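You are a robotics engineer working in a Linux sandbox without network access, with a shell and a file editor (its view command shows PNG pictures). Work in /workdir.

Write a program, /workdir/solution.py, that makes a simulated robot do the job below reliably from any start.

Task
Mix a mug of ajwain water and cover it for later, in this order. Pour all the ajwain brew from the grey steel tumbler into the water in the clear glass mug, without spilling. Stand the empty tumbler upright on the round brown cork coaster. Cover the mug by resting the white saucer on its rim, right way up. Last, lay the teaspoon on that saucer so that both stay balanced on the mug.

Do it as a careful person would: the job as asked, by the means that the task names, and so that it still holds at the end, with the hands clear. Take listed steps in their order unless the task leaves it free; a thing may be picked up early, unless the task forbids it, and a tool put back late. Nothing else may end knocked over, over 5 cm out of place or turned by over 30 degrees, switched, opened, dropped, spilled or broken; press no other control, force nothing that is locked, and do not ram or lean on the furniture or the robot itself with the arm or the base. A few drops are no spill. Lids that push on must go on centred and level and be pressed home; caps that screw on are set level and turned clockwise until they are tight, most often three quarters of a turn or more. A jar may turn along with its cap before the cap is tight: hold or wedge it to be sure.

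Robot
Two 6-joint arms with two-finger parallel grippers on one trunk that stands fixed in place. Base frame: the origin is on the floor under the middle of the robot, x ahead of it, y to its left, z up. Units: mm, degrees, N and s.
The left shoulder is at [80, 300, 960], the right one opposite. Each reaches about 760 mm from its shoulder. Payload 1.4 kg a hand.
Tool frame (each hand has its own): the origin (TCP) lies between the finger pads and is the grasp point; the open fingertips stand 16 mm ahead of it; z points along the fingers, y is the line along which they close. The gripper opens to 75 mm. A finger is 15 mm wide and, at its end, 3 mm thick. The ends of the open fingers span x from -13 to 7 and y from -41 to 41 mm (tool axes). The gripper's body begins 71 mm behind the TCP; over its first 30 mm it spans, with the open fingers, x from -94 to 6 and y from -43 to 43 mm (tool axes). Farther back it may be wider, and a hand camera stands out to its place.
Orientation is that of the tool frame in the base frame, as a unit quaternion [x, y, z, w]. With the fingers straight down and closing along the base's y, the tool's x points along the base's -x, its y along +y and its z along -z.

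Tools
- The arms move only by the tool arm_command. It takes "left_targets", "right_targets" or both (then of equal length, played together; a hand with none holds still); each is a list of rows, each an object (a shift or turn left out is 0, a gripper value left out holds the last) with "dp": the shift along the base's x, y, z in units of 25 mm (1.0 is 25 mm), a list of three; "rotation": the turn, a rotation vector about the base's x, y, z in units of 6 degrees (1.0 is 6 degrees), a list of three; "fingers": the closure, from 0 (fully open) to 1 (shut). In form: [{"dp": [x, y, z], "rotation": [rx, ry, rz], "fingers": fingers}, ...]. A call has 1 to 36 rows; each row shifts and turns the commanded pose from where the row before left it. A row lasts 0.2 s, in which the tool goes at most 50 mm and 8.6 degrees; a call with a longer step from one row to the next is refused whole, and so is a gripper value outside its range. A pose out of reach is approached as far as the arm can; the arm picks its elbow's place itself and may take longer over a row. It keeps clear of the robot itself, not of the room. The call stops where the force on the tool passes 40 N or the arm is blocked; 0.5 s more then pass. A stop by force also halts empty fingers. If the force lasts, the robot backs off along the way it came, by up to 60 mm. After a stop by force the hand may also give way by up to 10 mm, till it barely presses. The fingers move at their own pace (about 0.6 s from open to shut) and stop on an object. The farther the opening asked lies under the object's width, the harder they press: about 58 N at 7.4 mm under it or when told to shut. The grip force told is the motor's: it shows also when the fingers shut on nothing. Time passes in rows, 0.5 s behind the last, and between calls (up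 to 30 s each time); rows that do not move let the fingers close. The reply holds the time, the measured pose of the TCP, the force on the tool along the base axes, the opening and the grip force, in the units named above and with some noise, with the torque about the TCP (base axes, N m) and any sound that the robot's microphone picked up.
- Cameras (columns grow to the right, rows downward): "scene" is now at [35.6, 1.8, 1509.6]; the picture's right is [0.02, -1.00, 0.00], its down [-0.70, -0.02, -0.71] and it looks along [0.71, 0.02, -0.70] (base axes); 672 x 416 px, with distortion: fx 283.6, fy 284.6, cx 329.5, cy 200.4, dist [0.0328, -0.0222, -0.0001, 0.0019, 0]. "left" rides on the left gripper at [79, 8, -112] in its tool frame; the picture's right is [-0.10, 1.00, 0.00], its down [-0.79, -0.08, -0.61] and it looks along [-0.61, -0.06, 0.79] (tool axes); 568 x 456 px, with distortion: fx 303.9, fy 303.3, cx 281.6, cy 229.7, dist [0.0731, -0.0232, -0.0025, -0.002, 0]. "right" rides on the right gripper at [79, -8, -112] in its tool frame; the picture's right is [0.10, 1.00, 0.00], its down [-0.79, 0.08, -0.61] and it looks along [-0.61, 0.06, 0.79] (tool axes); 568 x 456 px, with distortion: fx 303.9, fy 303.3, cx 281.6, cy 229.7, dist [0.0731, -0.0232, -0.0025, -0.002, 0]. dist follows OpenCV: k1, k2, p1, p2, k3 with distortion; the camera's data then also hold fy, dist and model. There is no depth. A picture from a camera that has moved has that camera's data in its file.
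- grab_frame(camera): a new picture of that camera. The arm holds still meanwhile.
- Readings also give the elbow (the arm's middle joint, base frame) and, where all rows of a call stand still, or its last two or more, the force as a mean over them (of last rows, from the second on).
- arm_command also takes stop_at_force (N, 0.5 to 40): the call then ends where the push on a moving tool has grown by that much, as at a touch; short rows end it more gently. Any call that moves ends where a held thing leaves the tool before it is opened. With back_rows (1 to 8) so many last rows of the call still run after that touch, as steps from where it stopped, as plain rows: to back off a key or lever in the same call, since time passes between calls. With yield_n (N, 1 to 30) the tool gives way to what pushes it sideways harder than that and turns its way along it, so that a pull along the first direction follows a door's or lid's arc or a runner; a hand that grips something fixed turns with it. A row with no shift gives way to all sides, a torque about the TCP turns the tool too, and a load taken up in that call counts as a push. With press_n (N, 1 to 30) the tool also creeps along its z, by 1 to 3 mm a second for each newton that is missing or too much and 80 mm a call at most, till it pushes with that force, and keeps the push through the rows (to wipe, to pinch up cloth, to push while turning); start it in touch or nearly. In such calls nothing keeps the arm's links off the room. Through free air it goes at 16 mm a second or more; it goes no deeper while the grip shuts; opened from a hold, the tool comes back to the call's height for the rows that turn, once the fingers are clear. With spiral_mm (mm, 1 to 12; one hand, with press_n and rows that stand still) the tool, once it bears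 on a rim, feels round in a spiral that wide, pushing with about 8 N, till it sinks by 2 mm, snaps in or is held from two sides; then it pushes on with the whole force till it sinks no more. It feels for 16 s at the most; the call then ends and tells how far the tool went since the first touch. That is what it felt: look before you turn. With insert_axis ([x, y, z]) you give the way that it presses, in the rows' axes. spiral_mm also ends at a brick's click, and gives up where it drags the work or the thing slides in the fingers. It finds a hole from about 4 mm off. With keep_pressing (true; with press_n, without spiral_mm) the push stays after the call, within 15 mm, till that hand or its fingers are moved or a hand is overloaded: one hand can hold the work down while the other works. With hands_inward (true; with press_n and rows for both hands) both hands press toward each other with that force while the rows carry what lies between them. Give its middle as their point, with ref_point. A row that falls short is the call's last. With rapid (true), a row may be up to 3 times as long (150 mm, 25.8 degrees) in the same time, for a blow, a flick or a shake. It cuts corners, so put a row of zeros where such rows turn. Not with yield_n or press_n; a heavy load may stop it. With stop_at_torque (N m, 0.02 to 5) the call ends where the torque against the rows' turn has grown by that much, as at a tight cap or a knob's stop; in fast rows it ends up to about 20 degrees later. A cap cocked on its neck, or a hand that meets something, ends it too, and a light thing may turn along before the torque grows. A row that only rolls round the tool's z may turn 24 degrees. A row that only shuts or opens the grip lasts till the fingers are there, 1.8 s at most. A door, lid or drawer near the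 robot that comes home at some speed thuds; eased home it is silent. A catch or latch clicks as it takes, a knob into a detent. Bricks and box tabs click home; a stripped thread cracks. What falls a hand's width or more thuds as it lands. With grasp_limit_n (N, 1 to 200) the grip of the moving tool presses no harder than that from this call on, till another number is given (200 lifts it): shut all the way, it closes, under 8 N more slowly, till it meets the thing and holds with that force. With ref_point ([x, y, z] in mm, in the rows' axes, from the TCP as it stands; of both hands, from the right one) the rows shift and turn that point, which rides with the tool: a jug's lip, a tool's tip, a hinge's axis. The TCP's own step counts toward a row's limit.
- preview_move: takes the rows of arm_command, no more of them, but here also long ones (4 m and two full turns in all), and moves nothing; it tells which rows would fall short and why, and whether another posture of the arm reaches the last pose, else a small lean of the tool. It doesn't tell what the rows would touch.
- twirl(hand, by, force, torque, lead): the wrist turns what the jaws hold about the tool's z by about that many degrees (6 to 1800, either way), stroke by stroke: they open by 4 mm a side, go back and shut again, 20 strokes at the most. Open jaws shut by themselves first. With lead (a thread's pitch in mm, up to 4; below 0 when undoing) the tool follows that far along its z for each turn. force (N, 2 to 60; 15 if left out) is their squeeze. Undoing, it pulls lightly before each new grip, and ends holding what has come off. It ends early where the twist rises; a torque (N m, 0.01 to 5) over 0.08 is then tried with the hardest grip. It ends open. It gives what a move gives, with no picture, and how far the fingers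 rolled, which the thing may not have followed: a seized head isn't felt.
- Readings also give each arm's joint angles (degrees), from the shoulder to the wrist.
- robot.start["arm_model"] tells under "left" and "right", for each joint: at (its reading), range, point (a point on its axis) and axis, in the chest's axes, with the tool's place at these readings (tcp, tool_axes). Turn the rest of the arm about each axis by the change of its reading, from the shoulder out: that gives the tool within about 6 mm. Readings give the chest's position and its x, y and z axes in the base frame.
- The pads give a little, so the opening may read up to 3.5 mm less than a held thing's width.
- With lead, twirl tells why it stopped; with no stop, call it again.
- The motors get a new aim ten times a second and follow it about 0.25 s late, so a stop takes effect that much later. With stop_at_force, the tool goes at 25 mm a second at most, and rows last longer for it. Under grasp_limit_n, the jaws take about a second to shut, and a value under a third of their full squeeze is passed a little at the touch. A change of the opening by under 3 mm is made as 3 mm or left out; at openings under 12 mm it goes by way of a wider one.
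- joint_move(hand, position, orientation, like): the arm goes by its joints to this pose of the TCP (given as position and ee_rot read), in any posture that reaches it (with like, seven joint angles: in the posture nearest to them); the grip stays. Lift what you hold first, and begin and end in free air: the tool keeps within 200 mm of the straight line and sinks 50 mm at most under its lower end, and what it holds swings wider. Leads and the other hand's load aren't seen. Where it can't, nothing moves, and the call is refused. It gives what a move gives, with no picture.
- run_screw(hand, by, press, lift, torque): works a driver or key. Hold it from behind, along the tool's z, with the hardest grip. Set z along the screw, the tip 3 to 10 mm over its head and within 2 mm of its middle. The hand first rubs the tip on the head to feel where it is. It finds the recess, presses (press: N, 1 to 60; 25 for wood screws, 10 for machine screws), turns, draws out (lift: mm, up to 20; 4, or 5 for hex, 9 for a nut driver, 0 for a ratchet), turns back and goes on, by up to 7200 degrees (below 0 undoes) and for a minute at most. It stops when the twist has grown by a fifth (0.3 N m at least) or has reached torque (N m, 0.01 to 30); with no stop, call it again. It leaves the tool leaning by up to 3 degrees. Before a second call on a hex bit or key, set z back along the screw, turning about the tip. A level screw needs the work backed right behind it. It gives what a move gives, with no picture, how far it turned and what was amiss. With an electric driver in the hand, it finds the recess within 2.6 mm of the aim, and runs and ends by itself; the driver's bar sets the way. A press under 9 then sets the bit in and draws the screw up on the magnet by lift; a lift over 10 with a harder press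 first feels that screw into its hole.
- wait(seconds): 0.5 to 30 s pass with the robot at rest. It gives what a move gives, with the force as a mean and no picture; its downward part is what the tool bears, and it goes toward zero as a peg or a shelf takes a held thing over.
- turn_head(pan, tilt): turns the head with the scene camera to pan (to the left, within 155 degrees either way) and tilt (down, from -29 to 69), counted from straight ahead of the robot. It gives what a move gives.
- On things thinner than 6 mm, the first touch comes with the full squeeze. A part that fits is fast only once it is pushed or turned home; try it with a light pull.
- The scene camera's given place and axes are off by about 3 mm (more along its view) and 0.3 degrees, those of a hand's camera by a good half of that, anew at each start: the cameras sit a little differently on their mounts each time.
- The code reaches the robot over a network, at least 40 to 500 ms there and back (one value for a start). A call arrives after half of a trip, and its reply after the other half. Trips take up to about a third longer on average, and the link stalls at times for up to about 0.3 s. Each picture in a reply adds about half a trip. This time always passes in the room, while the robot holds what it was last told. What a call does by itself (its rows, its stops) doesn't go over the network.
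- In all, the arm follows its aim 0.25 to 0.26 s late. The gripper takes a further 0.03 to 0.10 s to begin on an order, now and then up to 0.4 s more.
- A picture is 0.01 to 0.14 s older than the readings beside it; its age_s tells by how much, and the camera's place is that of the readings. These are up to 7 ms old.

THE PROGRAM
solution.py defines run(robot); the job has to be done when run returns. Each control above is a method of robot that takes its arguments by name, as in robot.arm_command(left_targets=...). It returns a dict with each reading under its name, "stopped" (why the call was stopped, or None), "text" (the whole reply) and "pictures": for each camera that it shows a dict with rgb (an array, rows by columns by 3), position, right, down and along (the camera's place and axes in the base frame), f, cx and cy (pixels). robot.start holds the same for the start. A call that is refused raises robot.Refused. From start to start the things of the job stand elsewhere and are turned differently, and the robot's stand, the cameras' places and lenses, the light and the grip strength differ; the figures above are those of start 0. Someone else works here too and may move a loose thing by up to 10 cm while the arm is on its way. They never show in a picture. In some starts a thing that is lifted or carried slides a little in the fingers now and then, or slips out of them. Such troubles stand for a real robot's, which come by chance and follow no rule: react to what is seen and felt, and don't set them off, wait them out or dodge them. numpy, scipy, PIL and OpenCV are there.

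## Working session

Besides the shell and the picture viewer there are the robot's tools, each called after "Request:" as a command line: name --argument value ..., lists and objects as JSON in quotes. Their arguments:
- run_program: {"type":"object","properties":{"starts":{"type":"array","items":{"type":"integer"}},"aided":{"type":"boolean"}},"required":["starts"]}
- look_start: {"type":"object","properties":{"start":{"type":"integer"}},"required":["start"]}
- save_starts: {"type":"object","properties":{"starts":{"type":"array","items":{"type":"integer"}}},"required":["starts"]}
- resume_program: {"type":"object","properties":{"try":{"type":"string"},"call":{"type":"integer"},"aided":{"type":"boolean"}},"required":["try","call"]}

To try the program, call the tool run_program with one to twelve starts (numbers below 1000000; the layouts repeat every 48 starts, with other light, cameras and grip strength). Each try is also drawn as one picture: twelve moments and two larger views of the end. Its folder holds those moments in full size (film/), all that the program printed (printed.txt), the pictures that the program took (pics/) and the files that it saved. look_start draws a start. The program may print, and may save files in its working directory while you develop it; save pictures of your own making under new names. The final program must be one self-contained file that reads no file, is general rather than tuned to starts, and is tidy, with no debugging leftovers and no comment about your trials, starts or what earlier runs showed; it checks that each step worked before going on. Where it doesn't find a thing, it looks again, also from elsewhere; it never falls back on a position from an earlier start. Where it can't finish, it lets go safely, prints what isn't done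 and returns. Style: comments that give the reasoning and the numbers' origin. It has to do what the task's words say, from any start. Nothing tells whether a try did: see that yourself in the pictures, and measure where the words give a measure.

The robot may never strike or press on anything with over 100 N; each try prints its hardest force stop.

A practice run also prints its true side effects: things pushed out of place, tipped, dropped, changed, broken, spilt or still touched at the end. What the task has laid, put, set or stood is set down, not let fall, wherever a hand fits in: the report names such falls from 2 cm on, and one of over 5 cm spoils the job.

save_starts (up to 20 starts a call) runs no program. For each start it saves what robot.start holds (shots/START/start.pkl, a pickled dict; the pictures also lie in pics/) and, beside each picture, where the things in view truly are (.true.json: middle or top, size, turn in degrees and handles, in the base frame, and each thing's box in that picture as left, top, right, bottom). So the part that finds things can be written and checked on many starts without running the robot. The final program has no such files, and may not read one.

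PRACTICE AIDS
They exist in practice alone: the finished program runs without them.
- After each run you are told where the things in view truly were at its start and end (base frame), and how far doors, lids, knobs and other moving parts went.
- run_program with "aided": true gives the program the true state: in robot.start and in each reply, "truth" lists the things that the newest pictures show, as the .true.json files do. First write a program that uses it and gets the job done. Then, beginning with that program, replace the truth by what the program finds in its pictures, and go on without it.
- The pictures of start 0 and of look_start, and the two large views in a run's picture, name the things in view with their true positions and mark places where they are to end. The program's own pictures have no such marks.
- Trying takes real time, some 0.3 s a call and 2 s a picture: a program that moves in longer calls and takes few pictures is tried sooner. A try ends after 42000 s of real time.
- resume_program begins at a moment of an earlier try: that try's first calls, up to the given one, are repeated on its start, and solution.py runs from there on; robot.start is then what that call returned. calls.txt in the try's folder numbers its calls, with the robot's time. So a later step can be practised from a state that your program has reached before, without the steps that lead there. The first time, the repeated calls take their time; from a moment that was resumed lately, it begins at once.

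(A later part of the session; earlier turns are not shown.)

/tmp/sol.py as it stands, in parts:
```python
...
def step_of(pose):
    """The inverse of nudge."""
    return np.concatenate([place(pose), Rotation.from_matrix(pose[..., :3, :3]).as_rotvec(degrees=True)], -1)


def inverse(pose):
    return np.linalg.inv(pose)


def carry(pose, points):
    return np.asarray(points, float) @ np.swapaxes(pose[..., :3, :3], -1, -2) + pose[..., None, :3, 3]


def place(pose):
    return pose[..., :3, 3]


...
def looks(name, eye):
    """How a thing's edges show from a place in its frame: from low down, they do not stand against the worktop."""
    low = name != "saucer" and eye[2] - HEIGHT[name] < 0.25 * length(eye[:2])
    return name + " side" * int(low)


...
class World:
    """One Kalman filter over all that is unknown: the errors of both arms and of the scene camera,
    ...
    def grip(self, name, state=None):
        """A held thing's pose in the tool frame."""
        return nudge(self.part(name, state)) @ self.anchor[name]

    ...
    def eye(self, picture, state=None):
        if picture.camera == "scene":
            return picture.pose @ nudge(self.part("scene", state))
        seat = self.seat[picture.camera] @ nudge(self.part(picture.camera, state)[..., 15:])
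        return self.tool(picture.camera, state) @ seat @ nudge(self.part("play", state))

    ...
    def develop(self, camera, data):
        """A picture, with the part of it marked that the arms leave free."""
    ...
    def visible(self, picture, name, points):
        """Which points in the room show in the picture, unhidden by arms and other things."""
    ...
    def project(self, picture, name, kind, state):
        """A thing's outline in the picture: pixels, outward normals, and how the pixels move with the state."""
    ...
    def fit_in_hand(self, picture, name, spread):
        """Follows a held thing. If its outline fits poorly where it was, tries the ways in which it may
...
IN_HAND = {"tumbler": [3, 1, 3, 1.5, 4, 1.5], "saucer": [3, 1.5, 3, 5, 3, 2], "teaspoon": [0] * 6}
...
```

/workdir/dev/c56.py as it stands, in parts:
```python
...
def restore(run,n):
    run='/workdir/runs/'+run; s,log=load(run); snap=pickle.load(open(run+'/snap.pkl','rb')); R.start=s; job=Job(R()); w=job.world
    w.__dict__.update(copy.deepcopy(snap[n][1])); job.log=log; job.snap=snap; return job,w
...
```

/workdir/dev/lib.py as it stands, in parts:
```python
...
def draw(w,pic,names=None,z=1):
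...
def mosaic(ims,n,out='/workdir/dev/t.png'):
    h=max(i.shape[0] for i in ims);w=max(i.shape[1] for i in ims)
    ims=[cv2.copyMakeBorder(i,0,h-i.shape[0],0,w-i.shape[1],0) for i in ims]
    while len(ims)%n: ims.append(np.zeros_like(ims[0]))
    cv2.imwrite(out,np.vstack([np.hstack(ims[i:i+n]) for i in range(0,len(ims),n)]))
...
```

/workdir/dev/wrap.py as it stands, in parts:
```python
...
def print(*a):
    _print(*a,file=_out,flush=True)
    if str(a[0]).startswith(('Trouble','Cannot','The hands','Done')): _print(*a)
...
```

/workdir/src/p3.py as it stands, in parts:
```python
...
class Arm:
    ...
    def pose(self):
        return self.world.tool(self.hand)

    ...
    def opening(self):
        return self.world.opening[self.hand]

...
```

Request:
run_program --starts '[303,263,266,267,268,269,270,271,272,273]'

```text
start 303: the program ran to its end; ended at 346 s after 143 calls; force stops 0; side effects: none; picture: runs/048_start303/film.png
truly, at the start (base frame, mm): steel tumbler middle [555.0, 153.0, 957.0], turned 108.0 degrees; glass mug middle [565.0, -17.0, 955.0], turned -19.0 degrees; coaster middle [676.0, 179.0, 913.0], turned 175.0 degrees; saucer middle [659.0, -164.0, 920.0], turned -85.0 degrees; rim of the glass mug top [551.0, -12.0, 1000.0], turned 149.0 degrees; teaspoon middle [441.0, -169.0, 918.0], turned 169.0 degrees; right counter cupboard door middle [424.0, -259.0, 511.0], turned to 0.0 degrees (shut 0.0, open 108.0); left counter cupboard door middle [424.0, 139.0, 511.0], turned to 0.0 degrees (shut 0.0, open 108.0)
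truly, at the end (base frame, mm): steel tumbler middle [679.0, 179.0, 963.0], turned 115.0 degrees; glass mug middle [565.0, -17.0, 955.0], turned -19.0 degrees; coaster middle [676.0, 179.0, 913.0], turned 175.0 degrees; saucer middle [550.0, -13.0, 1008.0], turned -89.0 degrees; rim of the glass mug top [551.0, -12.0, 1000.0], turned 149.0 degrees; teaspoon middle [547.0, -13.0, 1023.0], turned -150.0 degrees
truly, parts that move: right counter cupboard door turns from 0 (shut) to 108 (open) degrees: 0 at the start, 0 to 0 on the way, 0 at the end; left counter cupboard door turns from 0 (shut) to 108 (open) degrees: 0 at the start, 0 to 0 on the way, 0 at the end; grinder dial turns from 0 (shut) to 144 (open) degrees: 0 at the start, 0 to 0 on the way, 0 at the end; kettle switch turns from 0 (shut) to 14 (open) degrees: 0 at the start, 0 to 0 on the way, 0 at the end; kettle lid turns from 0 (shut) to 82 (open) degrees: -0 at the start, -0 to -0 on the way, -0 at the end; kitchen scale tare button slides from 0 (shut) to 2 (open) mm: -0 at the start, -0 to -0 on the way, -0 at the end
Done.

start 263: the program ran to its end; ended at 590 s after 250 calls; force stops 0; side effects: none; picture: runs/048_start263/film.png
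truly, at the start (base frame, mm): steel tumbler middle [462.0, 114.0, 957.0], turned 114.0 degrees; glass mug middle [590.0, -143.0, 955.0], turned -31.0 degrees; coaster middle [664.0, 170.0, 913.0], turned 89.0 degrees; saucer middle [705.0, -301.0, 920.0], turned 95.0 degrees; rim of the glass mug top [577.0, -135.0, 1000.0], turned 137.0 degrees; teaspoon middle [466.0, -86.0, 918.0], turned 84.0 degrees; right counter cupboard door middle [424.0, -359.0, 511.0], turned to 0.0 degrees (shut 0.0, open 108.0); top drawer middle [622.0, 540.0, 779.0], slid to 0.0 (shut 0.0, open 475.0)
truly, at the end (base frame, mm): steel tumbler middle [687.0, 159.0, 963.0], turned 88.0 degrees; glass mug middle [590.0, -143.0, 955.0], turned -31.0 degrees; coaster middle [664.0, 170.0, 913.0], turned 88.0 degrees; saucer middle [576.0, -135.0, 1008.0], turned 103.0 degrees; rim of the glass mug top [577.0, -135.0, 1000.0], turned 137.0 degrees; teaspoon middle [575.0, -137.0, 1023.0], turned -160.0 degrees
truly, parts that move: right counter cupboard door turns from 0 (shut) to 108 (open) degrees: 0 at the start, 0 to 0 on the way, 0 at the end; top drawer slides from 0 (shut) to 475 (open) mm: 0 at the start, 0 to 0 on the way, 0 at the end; grinder dial turns from 0 (shut) to 144 (open) degrees: 0 at the start, 0 to 0 on the way, 0 at the end; kettle switch turns from 0 (shut) to 14 (open) degrees: 0 at the start, 0 to 0 on the way, 0 at the end; kitchen scale tare button slides from 0 (shut) to 2 (open) mm: -0 at the start, -0 to -0 on the way, -0 at the end; left counter cupboard door turns from 0 (shut) to 108 (open) degrees: 0 at the start, 0 to 0 on the way, 0 at the end; kettle lid turns from 0 (shut) to 82 (open) degrees: -0 at the start, -0 to -0 on the way, -0 at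 the end
Done.

start 266: the program ran to its end; ended at 327 s after 140 calls; force stops 0; side effects: none; picture: runs/048_start266/film.png
truly, at the start (base frame, mm): steel tumbler middle [458.0, 112.0, 957.0], turned 142.0 degrees; glass mug middle [624.0, -18.0, 955.0], turned -165.0 degrees; coaster middle [674.0, 171.0, 913.0], turned 143.0 degrees; saucer middle [626.0, -257.0, 920.0], turned -99.0 degrees; rim of the glass mug top [638.0, -14.0, 1000.0], turned 3.0 degrees; teaspoon middle [400.0, -116.0, 918.0], turned 102.0 degrees; kitchen scale tare button middle [628.0, 409.0, 929.0], slid to -0.0 (shut 0.0, open 2.0)
truly, at the end (base frame, mm): steel tumbler middle [675.0, 173.0, 963.0], turned 156.0 degrees; glass mug middle [624.0, -18.0, 955.0], turned -166.0 degrees; coaster middle [674.0, 171.0, 913.0], turned 143.0 degrees; saucer middle [638.0, -14.0, 1008.0], turned -80.0 degrees; rim of the glass mug top [639.0, -15.0, 1000.0], turned 2.0 degrees; teaspoon middle [629.0, -7.0, 1023.0], turned 153.0 degrees; kitchen scale tare button middle [628.0, 409.0, 929.0], slid to -0.0 (shut 0.0, open 2.0); top drawer middle [572.0, 590.0, 779.0], slid to 0.0 (shut 0.0, open 475.0)
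truly, parts that move: kitchen scale tare button slides from 0 (shut) to 2 (open) mm: -0 at the start, -0 to -0 on the way, -0 at the end; grinder dial turns from 0 (shut) to 144 (open) degrees: 0 at the start, 0 to 0 on the way, 0 at the end; kettle switch turns from 0 (shut) to 14 (open) degrees: 0 at the start, 0 to 0 on the way, 0 at the end; kettle lid turns from 0 (shut) to 82 (open) degrees: -0 at the start, -0 to -0 on the way, -0 at the end; left counter cupboard door turns from 0 (shut) to 108 (open) degrees: 0 at the start, 0 to 0 on the way, 0 at the end; top drawer slides from 0 (shut) to 475 (open) mm: 0 at the start, 0 to 0 on the way, 0 at the end; narrow unit drawer slides from 0 (shut) to 475 (open) mm: 0 at the start, 0 to 0 on the way, 0 at the end
Done.

start 267: the program ran to its end; ended at 339 s after 158 calls; force stops 0; side effects: none; picture: runs/048_start267/film.png
truly, at the start (base frame, mm): steel tumbler middle [520.0, 136.0, 957.0], turned -3.0 degrees; glass mug middle [588.0, -24.0, 955.0], turned 159.0 degrees; coaster middle [658.0, 184.0, 913.0], turned -36.0 degrees; saucer middle [620.0, -297.0, 920.0], turned 29.0 degrees; rim of the glass mug top [602.0, -29.0, 1000.0], turned -33.0 degrees; teaspoon middle [438.0, -67.0, 918.0], turned 47.0 degrees; kitchen scale tare button middle [628.0, 409.0, 929.0], slid to -0.0 (shut 0.0, open 2.0); top drawer middle [572.0, 590.0, 779.0], slid to 0.0 (shut 0.0, open 475.0); kitchen scale middle [710.0, 470.0, 919.0], turned -86.0 degrees
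truly, at the end (base frame, mm): steel tumbler middle [661.0, 184.0, 963.0], turned 5.0 degrees; glass mug middle [588.0, -24.0, 955.0], turned 159.0 degrees; coaster middle [658.0, 184.0, 913.0], turned -36.0 degrees; saucer middle [603.0, -29.0, 1008.0], turned 57.0 degrees; rim of the glass mug top [602.0, -29.0, 1000.0], turned -33.0 degrees; teaspoon middle [574.0, -44.0, 1018.0], turned 26.0 degrees; kitchen scale tare button middle [628.0, 409.0, 929.0], slid to -0.0 (shut 0.0, open 2.0)
truly, parts that move: kitchen scale tare button slides from 0 (shut) to 2 (open) mm: -0 at the start, -0 to -0 on the way, -0 at the end; top drawer slides from 0 (shut) to 475 (open) mm: 0 at the start, 0 to 0 on the way, 0 at the end; grinder dial turns from 0 (shut) to 144 (open) degrees: 0 at the start, 0 to 0 on the way, 0 at the end; kettle switch turns from 0 (shut) to 14 (open) degrees: 0 at the start, 0 to 0 on the way, 0 at the end; kettle lid turns from 0 (shut) to 82 (open) degrees: -0 at the start, -0 to -0 on the way, -0 at the end; narrow unit drawer slides from 0 (shut) to 475 (open) mm: 0 at the start, 0 to 0 on the way, 0 at the end; left counter cupboard door turns from 0 (shut) to 108 (open) degrees: 0 at the start, 0 to 0 on the way, 0 at the end
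Trouble: the teaspoon slipped out of the fingers.
Done.

start 268: the program ran to its end; ended at 439 s after 182 calls; force stops 0; side effects: none; picture: runs/048_start268/film.png
truly, at the start (base frame, mm): steel tumbler middle [491.0, 282.0, 957.0], turned 1.0 degrees; glass mug middle [608.0, -33.0, 955.0], turned -29.0 degrees; coaster middle [745.0, 208.0, 913.0], turned -162.0 degrees; saucer middle [521.0, -232.0, 920.0], turned -114.0 degrees; rim of the glass mug top [595.0, -26.0, 1000.0], turned 139.0 degrees; teaspoon middle [492.0, 20.0, 918.0], turned -109.0 degrees; right counter cupboard door middle [424.0, -259.0, 511.0], turned to 0.0 degrees (shut 0.0, open 108.0); kitchen scale tare button middle [678.0, 459.0, 929.0], slid to -0.0 (shut 0.0, open 2.0); left counter cupboard door middle [424.0, 139.0, 511.0], turned to 0.0 degrees (shut 0.0, open 108.0)
truly, at the end (base frame, mm): steel tumbler middle [749.0, 209.0, 963.0], turned -6.0 degrees; glass mug middle [608.0, -33.0, 955.0], turned -29.0 degrees; coaster middle [745.0, 208.0, 913.0], turned -163.0 degrees; saucer middle [595.0, -25.0, 1008.0], turned -98.0 degrees; rim of the glass mug top [595.0, -26.0, 1000.0], turned 139.0 degrees; teaspoon middle [599.0, -24.0, 1022.0], turned -152.0 degrees
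truly, parts that move: right counter cupboard door turns from 0 (shut) to 108 (open) degrees: 0 at the start, 0 to 0 on the way, 0 at the end; kitchen scale tare button slides from 0 (shut) to 2 (open) mm: -0 at the start, -0 to -0 on the way, -0 at the end; left counter cupboard door turns from 0 (shut) to 108 (open) degrees: 0 at the start, 0 to 0 on the way, 0 at the end; grinder dial turns from 0 (shut) to 144 (open) degrees: 0 at the start, 0 to 0 on the way, 0 at the end; kettle switch turns from 0 (shut) to 14 (open) degrees: 0 at the start, 0 to 0 on the way, 0 at the end; kettle lid turns from 0 (shut) to 82 (open) degrees: -0 at the start, -0 to -0 on the way, -0 at the end; top drawer slides from 0 (shut) to 475 (open) mm: 0 at the start, 0 to 0 on the way, 0 at the end; second drawer slides from 0 (shut) to 475 (open) mm: 0 at the start, 0 to 0 on the way, 0 at the end
Done.

start 269: the program ran to its end; ended at 351 s after 163 calls; force stops 0; side effects: none; picture: runs/048_start269/film.png
truly, at the start (base frame, mm): steel tumbler middle [459.0, 232.0, 957.0], turned -39.0 degrees; glass mug middle [531.0, -87.0, 955.0], turned -106.0 degrees; coaster middle [650.0, 59.0, 913.0], turned -169.0 degrees; saucer middle [613.0, -296.0, 920.0], turned 64.0 degrees; rim of the glass mug top [535.0, -73.0, 1000.0], turned 62.0 degrees; teaspoon middle [372.0, -217.0, 918.0], turned -100.0 degrees; kitchen scale tare button middle [628.0, 409.0, 929.0], slid to -0.0 (shut 0.0, open 2.0)
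truly, at the end (base frame, mm): steel tumbler middle [652.0, 59.0, 963.0], turned -60.0 degrees; glass mug middle [531.0, -87.0, 955.0], turned -106.0 degrees; coaster middle [650.0, 59.0, 913.0], turned -169.0 degrees; saucer middle [534.0, -73.0, 1008.0], turned 58.0 degrees; rim of the glass mug top [535.0, -73.0, 1000.0], turned 62.0 degrees; teaspoon middle [529.0, -75.0, 1023.0], turned -153.0 degrees; kitchen scale tare button middle [628.0, 409.0, 929.0], slid to -0.0 (shut 0.0, open 2.0)
truly, parts that move: kitchen scale tare button slides from 0 (shut) to 2 (open) mm: -0 at the start, -0 to -0 on the way, -0 at the end; grinder dial turns from 0 (shut) to 144 (open) degrees: 0 at the start, 0 to 0 on the way, 0 at the end; kettle switch turns from 0 (shut) to 14 (open) degrees: 0 at the start, 0 to 0 on the way, 0 at the end; kettle lid turns from 0 (shut) to 82 (open) degrees: -0 at the start, -0 to -0 on the way, -0 at the end; top drawer slides from 0 (shut) to 475 (open) mm: 0 at the start, 0 to 0 on the way, 0 at the end; second drawer slides from 0 (shut) to 475 (open) mm: 0 at the start, 0 to 0 on the way, 0 at the end; narrow unit drawer slides from 0 (shut) to 475 (open) mm: 0 at the start, 0 to 0 on the way, 0 at the end; right counter cupboard door turns from 0 (shut) to 108 (open) degrees: 0 at the start, 0 to 0 on the way, 0 at the end
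Trouble: the saucer slipped out of the fingers.
Done.

start 270: the program ran to its end; ended at 472 s after 163 calls; force stops 0; side effects: none; picture: runs/048_start270/film.png
truly, at the start (base frame, mm): steel tumbler middle [463.0, 68.0, 957.0], turned -178.0 degrees; glass mug middle [632.0, 90.0, 955.0], turned 54.0 degrees; coaster middle [761.0, 57.0, 913.0], turned -86.0 degrees; saucer middle [650.0, -198.0, 920.0], turned 116.0 degrees; rim of the glass mug top [623.0, 78.0, 1000.0], turned -138.0 degrees; teaspoon middle [438.0, -63.0, 918.0], turned -125.0 degrees; kitchen scale tare button middle [628.0, 459.0, 929.0], slid to -0.0 (shut 0.0, open 2.0)
truly, at the end (base frame, mm): steel tumbler middle [751.0, 62.0, 963.0], turned -178.0 degrees; glass mug middle [615.0, 98.0, 955.0], turned 52.0 degrees; coaster middle [761.0, 57.0, 913.0], turned -87.0 degrees; saucer middle [606.0, 86.0, 1008.0], turned 141.0 degrees; rim of the glass mug top [606.0, 87.0, 1000.0], turned -140.0 degrees; teaspoon middle [615.0, 93.0, 1021.0], turned -145.0 degrees; kitchen scale tare button middle [628.0, 459.0, 929.0], slid to -0.0 (shut 0.0, open 2.0)
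truly, parts that move: kitchen scale tare button slides from 0 (shut) to 2 (open) mm: -0 at the start, -0 to -0 on the way, -0 at the end; grinder dial turns from 0 (shut) to 144 (open) degrees: 0 at the start, 0 to 0 on the way, 0 at the end; kettle switch turns from 0 (shut) to 14 (open) degrees: 0 at the start, 0 to 0 on the way, 0 at the end; kettle lid turns from 0 (shut) to 82 (open) degrees: -0 at the start, -0 to -0 on the way, -0 at the end; narrow unit drawer slides from 0 (shut) to 475 (open) mm: 0 at the start, 0 to 0 on the way, 0 at the end; left counter cupboard door turns from 0 (shut) to 108 (open) degrees: 0 at the start, 0 to 0 on the way, 0 at the end; top drawer slides from 0 (shut) to 475 (open) mm: 0 at the start, 0 to 0 on the way, 0 at the end
Done.

start 271: the program ran to its end; ended at 547 s after 206 calls; force stops 0; side effects: none; picture: runs/048_start271/film.png
truly, at the start (base frame, mm): steel tumbler middle [492.0, 38.0, 957.0], turned -43.0 degrees; glass mug middle [681.0, -162.0, 955.0], turned 11.0 degrees; coaster middle [690.0, 132.0, 913.0], turned -161.0 degrees; saucer middle [505.0, -378.0, 920.0], turned 70.0 degrees; rim of the glass mug top [666.0, -165.0, 1000.0], turned 179.0 degrees; teaspoon middle [373.0, -126.0, 918.0], turned -93.0 degrees; kitchen scale tare button middle [628.0, 309.0, 929.0], slid to -0.0 (shut 0.0, open 2.0); top drawer middle [572.0, 490.0, 779.0], slid to 0.0 (shut 0.0, open 475.0); kitchen scale middle [710.0, 370.0, 919.0], turned -86.0 degrees
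truly, at the end (base frame, mm): steel tumbler middle [695.0, 134.0, 963.0], turned 38.0 degrees; glass mug middle [681.0, -162.0, 955.0], turned 11.0 degrees; coaster middle [690.0, 132.0, 913.0], turned -161.0 degrees; saucer middle [664.0, -164.0, 1008.0], turned 86.0 degrees; rim of the glass mug top [666.0, -165.0, 1000.0], turned 179.0 degrees; teaspoon middle [665.0, -166.0, 1023.0], turned -166.0 degrees; top drawer middle [572.0, 490.0, 779.0], slid to 0.0 (shut 0.0, open 475.0)
truly, parts that move: kitchen scale tare button slides from 0 (shut) to 2 (open) mm: -0 at the start, -0 to -0 on the way, -0 at the end; top drawer slides from 0 (shut) to 475 (open) mm: 0 at the start, 0 to 0 on the way, 0 at the end; grinder dial turns from 0 (shut) to 144 (open) degrees: 0 at the start, 0 to 0 on the way, 0 at the end; kettle switch turns from 0 (shut) to 14 (open) degrees: 0 at the start, 0 to 0 on the way, 0 at the end; kettle lid turns from 0 (shut) to 82 (open) degrees: -0 at the start, -0 to -0 on the way, -0 at the end; timer dial turns from 0 (shut) to 355 (open) degrees: 0 at the start, 0 to 0 on the way, 0 at the end; second drawer slides from 0 (shut) to 475 (open) mm: 0 at the start, 0 to 0 on the way, 0 at the end; right counter cupboard door turns from 0 (shut) to 108 (open) degrees: 0 at the start, 0 to 0 on the way, 0 at the end
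Trouble: the brew has not been seen to go into the mug.
Done.

start 272: the program ran to its end; ended at 619 s after 261 calls; force stops 0; side effects: none; picture: runs/048_start272/film.png
truly, at the start (base frame, mm): steel tumbler middle [464.0, 48.0, 957.0], turned -141.0 degrees; glass mug middle [667.0, -35.0, 955.0], turned -115.0 degrees; coaster middle [708.0, 126.0, 913.0], turned -146.0 degrees; saucer middle [685.0, -287.0, 920.0], turned -159.0 degrees; rim of the glass mug top [673.0, -21.0, 1000.0], turned 53.0 degrees; teaspoon middle [482.0, -216.0, 918.0], turned 108.0 degrees; kitchen scale tare button middle [678.0, 409.0, 929.0], slid to -0.0 (shut 0.0, open 2.0); right counter cupboard door middle [424.0, -309.0, 511.0], turned to 0.0 degrees (shut 0.0, open 108.0); top drawer middle [622.0, 590.0, 779.0], slid to 0.0 (shut 0.0, open 475.0); left counter cupboard door middle [424.0, 89.0, 511.0], turned to 0.0 degrees (shut 0.0, open 108.0)
truly, at the end (base frame, mm): steel tumbler middle [707.0, 125.0, 963.0], turned -106.0 degrees; glass mug middle [667.0, -35.0, 955.0], turned -116.0 degrees; coaster middle [708.0, 126.0, 913.0], turned -146.0 degrees; saucer middle [673.0, -21.0, 1008.0], turned -137.0 degrees; rim of the glass mug top [673.0, -21.0, 1000.0], turned 52.0 degrees; teaspoon middle [677.0, -21.0, 1022.0], turned -155.0 degrees
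truly, parts that move: kitchen scale tare button slides from 0 (shut) to 2 (open) mm: -0 at the start, -0 to -0 on the way, -0 at the end; right counter cupboard door turns from 0 (shut) to 108 (open) degrees: 0 at the start, 0 to 0 on the way, 0 at the end; top drawer slides from 0 (shut) to 475 (open) mm: 0 at the start, 0 to 0 on the way, 0 at the end; left counter cupboard door turns from 0 (shut) to 108 (open) degrees: 0 at the start, 0 to 0 on the way, 0 at the end; grinder dial turns from 0 (shut) to 144 (open) degrees: 0 at the start, 0 to 0 on the way, 0 at the end; kettle switch turns from 0 (shut) to 14 (open) degrees: 0 at the start, 0 to 0 on the way, 0 at the end; kettle lid turns from 0 (shut) to 82 (open) degrees: -0 at the start, -0 to -0 on the way, -0 at the end; second drawer slides from 0 (shut) to 475 (open) mm: 0 at the start, 0 to 0 on the way, 0 at the end
Trouble: could not get hold of the tumbler.
Done.

start 273: the program ran to its end; ended at 432 s after 189 calls; force stops 0; side effects: none; picture: runs/048_start273/film.png
truly, at the start (base frame, mm): steel tumbler middle [484.0, 166.0, 957.0], turned -107.0 degrees; glass mug middle [698.0, 40.0, 955.0], turned -153.0 degrees; coaster middle [651.0, 245.0, 913.0], turned -115.0 degrees; saucer middle [642.0, -231.0, 920.0], turned -161.0 degrees; rim of the glass mug top [711.0, 47.0, 1000.0], turned 15.0 degrees; teaspoon middle [447.0, -145.0, 918.0], turned 84.0 degrees; narrow unit drawer middle [574.0, -610.0, 781.0], slid to 0.0 (shut 0.0, open 475.0)
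truly, at the end (base frame, mm): steel tumbler middle [656.0, 246.0, 963.0], turned -80.0 degrees; glass mug middle [698.0, 40.0, 955.0], turned -153.0 degrees; coaster middle [651.0, 245.0, 913.0], turned -115.0 degrees; saucer middle [712.0, 48.0, 1008.0], turned -145.0 degrees; rim of the glass mug top [711.0, 47.0, 1000.0], turned 15.0 degrees; teaspoon middle [708.0, 51.0, 1023.0], turned 160.0 degrees; kitchen scale tare button middle [628.0, 509.0, 929.0], slid to -0.0 (shut 0.0, open 2.0)
truly, parts that move: narrow unit drawer slides from 0 (shut) to 475 (open) mm: 0 at the start, 0 to 0 on the way, 0 at the end; kitchen scale tare button slides from 0 (shut) to 2 (open) mm: -0 at the start, -0 to -0 on the way, -0 at the end; grinder dial turns from 0 (shut) to 144 (open) degrees: 0 at the start, 0 to 0 on the way, 0 at the end; kettle switch turns from 0 (shut) to 14 (open) degrees: 0 at the start, 0 to 0 on the way, 0 at the end; kettle lid turns from 0 (shut) to 82 (open) degrees: -0 at the start, -0 to -0 on the way, -0 at the end; top drawer slides from 0 (shut) to 475 (open) mm: 0 at the start, 0 to 0 on the way, 0 at the end; left counter cupboard door turns from 0 (shut) to 108 (open) degrees: 0 at the start, 0 to 0 on the way, 0 at the end; induction plate heat dial turns from 210 (shut) to 0 (open) degrees: 210 at the start, 210 to 210 on the way, 210 at the end
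Done.
```

```bash
cd /workdir; grep -v "^ *[0-9]* #[0-9]* \(line\|settle\|jaws\)" runs/048_start263/dev.txt | cut -c1-170 | head -130
```

```text
     #8 scene  find-sau!  find-coa!  find-tum!  find-mug!  find-tea!
     #11 left  sau+
     #13 left  sau+ mug+0.67 tea+0.69
     #16 left  coa+
     #18 left  coa+ tum+ mug+ tea+
     #20 scene sau+ coa+ tum+ mug+ tea+
     #23 right coa+ tum+
     #25 right sau+
     #28 right tum+
     #30 right sau+ coa+ mug+0.72
     #32 scene sau+ coa+ tum+ mug+ tea+
     #34 scene sau+ coa+ tum+ mug+ tea+
fetch tumbler 34.653371316555194 8.474878372176594 False
PICK tumbler left 0
     #37 scene sau+ coa+ tum+ mug+ tea+
     #38 left  coa+ tum+ mug+ tea+
     #40 scene sau+ coa+ mug+ tea+  find-tum?
     #41 left  sau+ coa+ tum+ mug-
     #46 grip  tum w67.8 [ 1. -0. -3. -0. -1.  0.] d10 h31 p29 lean 2
fetch tumbler 73.34209821874778 0 False
fetch tumbler 4.816608848874041 8.562639498452697 True
     #48 grip  tum w67.8 [-0.  0. -1.  0.  0. -0.] d11 h31 p29 lean 0
SET tumbler [458.5 120.  910. ] lean 0 pitch 29
fetch tumbler 34.46698991934003 8.56574163103981 False
PICK tumbler left 0
     #59 scene sau+ coa+ tum+ mug+ tea+
     #60 left  coa+ tum+ mug+ tea+
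     #62 scene sau+ coa+ mug+ tea+  find-tum?
     #63 left  sau+ coa+ tum+0.65 mug+0.66
     #73 grip  tum w69.5 [ 1.  0. -6. -0. -0.  0.] d13 h30 p28 lean 0
fetch tumbler 87.48123413785697 0 False
fetch tumbler 5.148430521951593 8.640650368151235 True
     #75 grip  tum w69.5 [ 0. -0. -2.  0. -1. -0.] d14 h30 p29 lean 1
SET tumbler [488.5  60.  910. ] lean 0 pitch 29
fetch tumbler 34.25661683342658 8.64111913488622 False
PICK tumbler left 0
     #86 scene sau+ tum+ mug+ tea+
     #87 left  coa+ tum+ mug+ tea+
     #89 scene sau+ mug+ tea+  find-tum?
     #90 left  coa+ tum+0.72 mug-
     #99 grip  tum w69.5 [ 0. -0. -6. -0. -2.  0.] d12 h29 p30 lean 2
fetch tumbler 109.07181959327316 0 False
fetch tumbler -1.3649498175350017 8.692454574374397 True
     #101 grip  tum w69.5 [-0.  0. -0.  0.  0. -0.] d12 h29 p30 lean 0
SET tumbler [488.5  60.  910. ] lean 0 pitch 30
fetch tumbler 34.17645578756975 8.723203151749207 False
PICK tumbler left 0
     #112 scene sau+ tum+ mug+ tea+
     #113 left  sau+ coa+ tum+ mug+ tea+
     #115 scene sau+ mug+ tea+  find-tum?
     #116 left  coa+ tum+0.68 mug-
     #121 grip  tum w65.6 [-3.  0. -2.  0. -1. -0.] d7 h29 p29 lean 2
fetch tumbler 40.04342149675345 0 False
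     #123 grip  tum w65.6 [-1. -0. -0.  0. -0. -0.] d7 h28 p30 lean 1
     #124 scene sau+ coa+  find-mug?
     #125 left  sau- tum+ mug+ d[-3.1 -0.1 -1.9  0.1 -1.7 -0.2]
water 0.01 -0.03
     #129 left  tum+  find-mug? d[-3.1 -0.1 -2.2  0.1 -1.5 -0.2]
     #130 grip  tum w65.6 [-0. -0. -0. -0.  0.  0.] d8 h28 p29 lean 45
     #132 grip  tum w65.5 [ 0. -0. -0.  0.  1. -0.] d8 h28 p29 lean 61
     #134 grip  tum w65.5 [ 0. -0. -0. -0.  0.  0.] d8 h28 p28 lean 83
     #136 grip  tum w65.3 [ 0. -0.  0.  0. -0. -0.] d8 h29 p28 lean 106
     #142 grip  tum w64.9 [ 3.  1. -8. -1. 15.  1.] d18 h34 p13 lean 16
water 0.01 -0.30
fetch tumbler 20.0 0 False
     #145 grip  tum w64.8 [ 0. -0. -0.  0. -0.  0.] d18 h34 p13 lean 10
     #146 scene sau+ coa+ mug+ tea+
     #147 left  coa+ tum-
SET tumbler [659.1 170.9 920.2] lean 10 pitch 23
     #157 scene sau+ coa+ tum+ mug+ tea+
fetch teaspoon 72.81516777210362 22.077357812848216 False
PICK teaspoon left 21
     #161 scene sau+ tea+
     #162 left  sau+ mug+ tea+
     #164 scene sau+ tum+ mug+  find-tea=[-50.1 -37.3]
     #165 left  mug+0.73  find-tea=[-2.5  6.7]
fetch teaspoon 38.91097045586194 22.082265236998825 False
PICK teaspoon left 15
     #168 scene sau+ tum+  find-tea?
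     #169 left  mug+ tea+
     #171 scene sau+ tum+  find-tea?
     #172 left  mug+ tea+
fetch teaspoon 23.38288317114976 0 False
SET teaspoon [488.5  30.  910. ] lean 0 pitch 39
     #192 scene sau+ coa+ tum+ mug+ tea+
fetch saucer 2.368820034169137 0.6473767794419857 False
PICK saucer right 0
     #195 scene coa+ tum+ mug+ tea+  find-sau?
     #196 right sau+ mug+
     #198 scene sau+ coa+ tum+ mug+ tea+
     #199 right sau+
     #203 grip  sau w1.4 [1. 1. 1. 6. 1. 0.]  lean 6
fetch saucer 0.732128067748397 0 False
     #205 grip  sau w1.4 [-0.  1. -0.  0. -0.  0.]  lean 1
     #206 scene sau+ coa+ tum+ mug+ tea+
     #207 right sau+ mug+ d[0.4 1.9 1.1 6.1 0.7 0.2]
SET saucer [ 571.6 -133.9  998.9] lean 0 pitch 22
     #216 scene sau+ coa+ tum+ mug+ tea+
     #217 scene sau+ coa+ tum+ mug+ tea+
fetch teaspoon 16.34817141223538 8.001801822822685 False
PICK teaspoon right 21
     #220 scene coa+ tum+ tea- find-tea?
     #221 right coa+ tum+0.67 tea+
     #223 scene coa+ tum+  find-tea?
     #224 right tum+ tea+
fetch teaspoon 6.482323302403909 0 False
     #235 scene sau+ coa+ tum+ mug+
     #236 right sau+ coa+ tum+
SET teaspoon [ 570.6 -134.3 1019.9] lean 4 pitch 35
     #245 scene sau+ coa+ tum+ mug+
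dark 0.250
     #247 scene sau+ coa+ tum+ mug+
     #248 scene sau+ coa+ tum+ mug+
     #249 scene sau+ coa+ tum+ mug+
dark 0.247
Done.
```

```bash
cd /workdir; sed -n '/#136 grip/,/#161 scene/p' runs/048_start263/dev.txt | cut -c1-170; cd dev; cat c56.py | head -20; cat > c74.py <<'EOF'
from c56 import *
import sys
run=sys.argv[1]; ims=[]
for n in map(int,sys.argv[2:]):
    job,w,pic=restore(run,n)
    after=min(k for k in job.snap if k>n) if hasattr(job,'snap') else None
    ims.append(draw(w,pic)); print(n,{k[:3]:place(w.pose(k)).round() for k in w.anchor})
mosaic(ims,3)
EOF
```

```text
     #136 grip  tum w65.3 [ 0. -0.  0.  0. -0. -0.] d8 h29 p28 lean 106
     #142 grip  tum w64.9 [ 3.  1. -8. -1. 15.  1.] d18 h34 p13 lean 16
water 0.01 -0.30
fetch tumbler 20.0 0 False
     #145 grip  tum w64.8 [ 0. -0. -0.  0. -0.  0.] d18 h34 p13 lean 10
     #146 scene sau+ coa+ mug+ tea+
     #147 left  coa+ tum-
 351 #148 line    l err [ 0.5  0.  -1.3 -0.  -0.2  0.1] w 64.8 | est [ 615.5  180.4 1002. ] 10 | 
SET tumbler [659.1 170.9 920.2] lean 10 pitch 23
 355 #149 line    l err [ 1.4 -0.8  3.5 -0.1 -0.6 -0. ] w 64.6 | est [668.1 168.4 985. ] 8 | 
 355 #149 settle  l err [ 1.4 -0.8  3.5 -0.1 -0.6 -0. ] w 64.6 | est [668.1 168.4 985. ] 8 | 
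 362 #153 jaws75  l  w 74.6 | est [660.3 170.  962.2] 0 | 
 364 #154 line    l err [-0.2  0.4 -3.3  0.   0.2  0.1] w 74.6 | est [660.3 170.  962.2] 0 | 
 367 #155 line    l err [ 0.5  0.4 -1.2  0.   0.2  0.1] w 74.6 | est [660.3 170.  962.2] 0 | 
     #157 scene sau+ coa+ tum+ mug+ tea+
fetch teaspoon 72.81516777210362 22.077357812848216 False
PICK teaspoon left 21
     #161 scene sau+ tea+
from lib import *
class R:
    class Refused(Exception): pass
    def joint_move(self,**k): raise self.Refused()
def restore(run,n):
    run='/workdir/runs/'+run; s,log=load(run); snap=pickle.load(open(run+'/snap.pkl','rb')); R.start=s; job=Job(R()); w=job.world
    w.__dict__.update(copy.deepcopy(snap[n][1])); job.log=log; job.snap=snap; return job,w
if __name__=='__main__':
    job,w=restore('042_start40',93); w.edge=383; arm=job.arms['left']; t=time.time()
    c,_,g=job.plan_held(arm,job.aside('tumbler')); print(c,g is not None and (place(g[-1]),lean(g[-1]),lean(job.tool_for(arm,g[-1]))-90),time.time()-t)
    job,w=restore('042_start24',146); w.edge=480
    for n in (146,148,150,152,154,157,163,165):
        w.__dict__.update(copy.deepcopy(job.snap[n][1])); cam=job.snap[n][0]; pic=w.develop(cam,job.log[n-1][2]['pictures'][cam])
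        r=w.find(pic,'tumbler',True); P=w.pose('tumbler'); print(n,cam,r,place(P@shift(0,0,46.5)),lean(P),w.offset('tumbler','coaster'))
        if r:
            P=at(P)@turn('z',bearing(-w.offset('tumbler','coaster')))
            class Stop(Exception): pass
            def ps(ways,cost,t,f=Job.plan_stroke):
                a,i=f(job,ways,cost,t); print('   push',a.hand,i is not None and (place(inverse(P)@ways[i,1]@shift(0,0,16)),lean(ways[i,1])-90)); return a,None
            job.plan_stroke=ps; job.push_tumbler()
```

```bash
cd /workdir/dev; cat > c74.py <<'EOF'
from c56 import *
import sys
# draws the state after each picture (the next snapshot's filter state, this picture's postures)
run=sys.argv[1]; ims=[]; job,w=restore(run,int(sys.argv[2]))
for n in map(int,sys.argv[2:]):
    cam,sn=job.snap[n]; w.__dict__.update(copy.deepcopy(sn)); pic=w.develop(cam,job.log[n-1][2]['pictures'][cam])
    nx=job.snap[min([k for k in job.snap if k>n] or [n])][1]
    if nx['holder']==sn['holder']: w.state,w.anchor=copy.deepcopy((nx['state'],nx['anchor']))
    ims.append(draw(w,pic)); print(n,cam,{k[:3]:place(w.pose(k)).round() for k in w.anchor})
mosaic(ims,3)
EOF
python c74.py 048_start263 123 142 145 147 157 249
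```

```text
123 left {'sau': array([ 700., -301.,  910.]), 'coa': array([659., 171., 910.]), 'tum': array([ 405., -151.,  976.]), 'mug': array([ 573., -135.,  910.]), 'tea': array([461., -90., 910.])}
142 left {'sau': array([ 700., -301.,  910.]), 'coa': array([659., 171., 910.]), 'tum': array([ 392., -136.,  973.]), 'mug': array([ 573., -135.,  910.]), 'tea': array([461., -90., 910.])}
145 left {'sau': array([ 700., -301.,  910.]), 'coa': array([659., 171., 910.]), 'tum': array([610., 182., 961.]), 'mug': array([ 573., -135.,  910.]), 'tea': array([461., -90., 910.])}
147 left {'sau': array([ 700., -301.,  910.]), 'coa': array([659., 171., 910.]), 'tum': array([610., 182., 961.]), 'mug': array([ 573., -135.,  910.]), 'tea': array([461., -91., 910.])}
157 scene {'sau': array([ 699., -299.,  910.]), 'coa': array([657., 172., 910.]), 'tum': array([676., 161., 916.]), 'mug': array([ 571., -134.,  910.]), 'tea': array([459., -92., 910.])}
249 scene {'sau': array([ 571., -134.,  999.]), 'coa': array([657., 173., 910.]), 'tum': array([678., 161., 915.]), 'mug': array([ 572., -134.,  910.]), 'tea': array([ 570., -135., 1009.])}
```

View /workdir/dev/t.png

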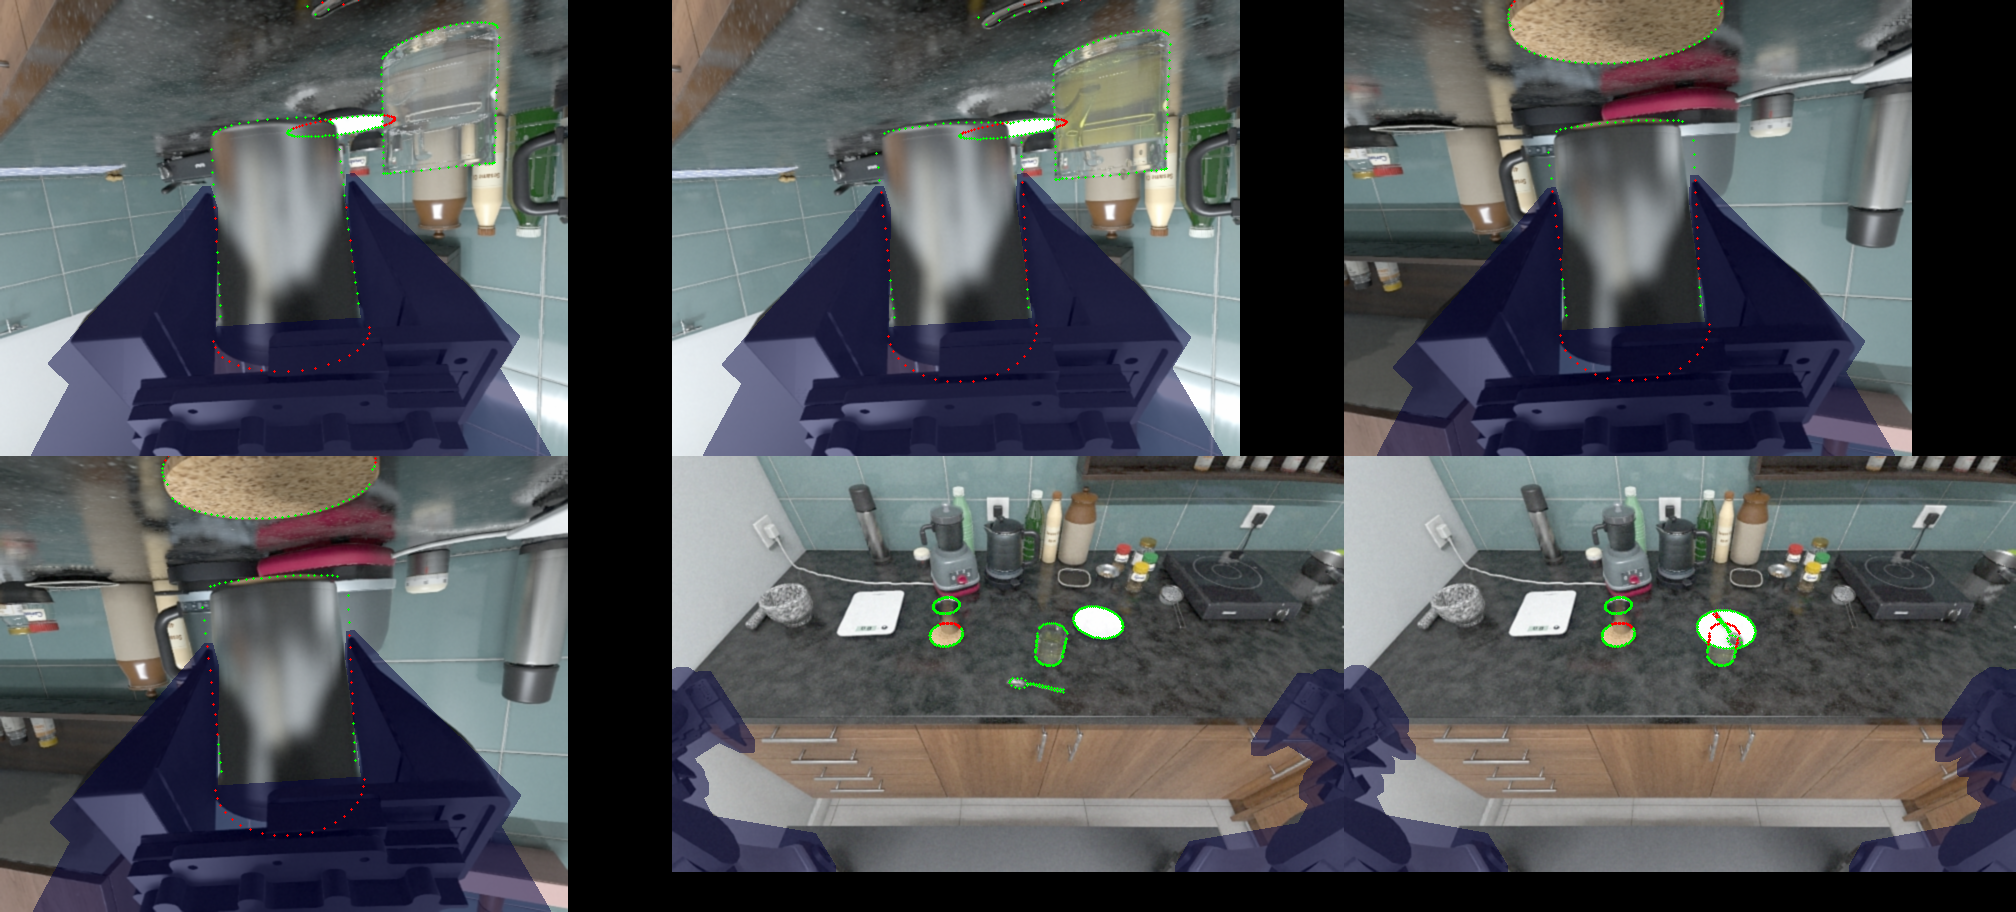

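```bash
cd /workdir/dev; cat > c75.py <<'EOF'
from c56 import *
import sys
run=sys.argv[1]; job,w=restore(run,int(sys.argv[2])); ims=[]
fit0=World.fit
for n in map(int,sys.argv[2:]):
    cam,sn=job.snap[n]; w.__dict__.update(copy.deepcopy(sn)); pic=w.develop(cam,job.log[n-1][2]['pictures'][cam]); w.last_opening=w.opening[cam]+.4
    b=w.grip('tumbler')
    def fit(s,p,name):
        r=fit0(s,p,name)
        if r:
            kind=looks(name,place(inverse(s.pose(name))@s.eye(p))); pts=s.project(p,name,kind,s.state)[0]; v=s.visible(p,name,carry(s.pose(name),pts))
            print('   share %.2f shown %d fitted %.0f'%(r,v.sum(),r*v.sum()),step_of(s.grip(name)@inverse(b)).round())
        else: print('   ',r,end='')
        return r
    World.fit=fit; print(n,w.opening[cam]); ims.append(draw(w,pic,['tumbler'],2)[160:800,300:860]); w.fit_in_hand(pic,'tumbler',IN_HAND['tumbler']); World.fit=fit0; ims.append(draw(w,pic,['tumbler'],2)[160:800,300:860])
mosaic(ims,4)
EOF
python c75.py 048_start263 123 142
```

```text
123 65.6
   share 0.89 shown 45 fitted 40 [-1. -0. -1. -0.  2.  0.]
142 64.9
   share 0.67 shown 39 fitted 26 [-1.  0.  0.  0.  0. -0.]
   share 0.80 shown 40 fitted 32 [-0. -0. -1. -0. -3.  0.]
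    0   share 0.79 shown 34 fitted 27 [ 0.  0. -2.  1. -3. -1.]
    0    0   share 0.65 shown 51 fitted 33 [-2.  0.  7.  0. -0. -1.]
    0   share 0.69 shown 40 fitted 28 [-0. -0.  1. -0. -4.  0.]
    0    0   share 0.71 shown 28 fitted 20 [ 2.  1. -9.  1. -5. -1.]
   share 0.74 shown 38 fitted 28 [ 3. -1. -9.  1. 13. -2.]
   share 0.68 shown 27 fitted 18 [ 2.  1. -9.  1. -5. -1.]
    0   share 0.74 shown 34 fitted 25 [  0.   0. -16.  -0.  26.   0.]
   share 0.71 shown 35 fitted 25 [ 1.  0. -1.  0. -2. -1.]
   share 0.81 shown 36 fitted 29 [ 3.  1. -4. -1. 10.  2.]
   share 0.67 shown 33 fitted 22 [ 1.  0. -3.  1. -3. -1.]
   share 0.82 shown 34 fitted 28 [ 2.  1. -8. -1. 15.  1.]
    0   share 0.67 shown 45 fitted 30 [-1.  0.  4. -0. -2.  0.]
   share 0.82 shown 44 fitted 36 [-1.  0.  2. -0.  1.  0.]
    0    0    0   share 0.68 shown 31 fitted 21 [ 2.  1. -7.  1. -2. -1.]
    0   share 0.69 shown 26 fitted 18 [  3.   1. -13.   1.  -7.  -1.]
   share 0.66 shown 32 fitted 21 [  3.   0. -15.  -0.  22.   0.]
   share 0.68 shown 34 fitted 23 [  1.   0. -16.   0.  27.  -0.]
   share 0.66 shown 41 fitted 27 [-2.  0.  0. -0.  0.  0.]
    0    0    0    0   share 0.65 shown 46 fitted 30 [-2.  0.  5. -0. -2.  0.]
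    0    0    0    0   share 0.76 shown 33 fitted 25 [-0.  1. -4.  1. -3. -1.]
    0   share 0.76 shown 29 fitted 22 [ 0.  0. -6.  1. -6. -1.]
    0    0    0    0    0    0    0    0    0    0    0    0    0    0    0    0    0
```

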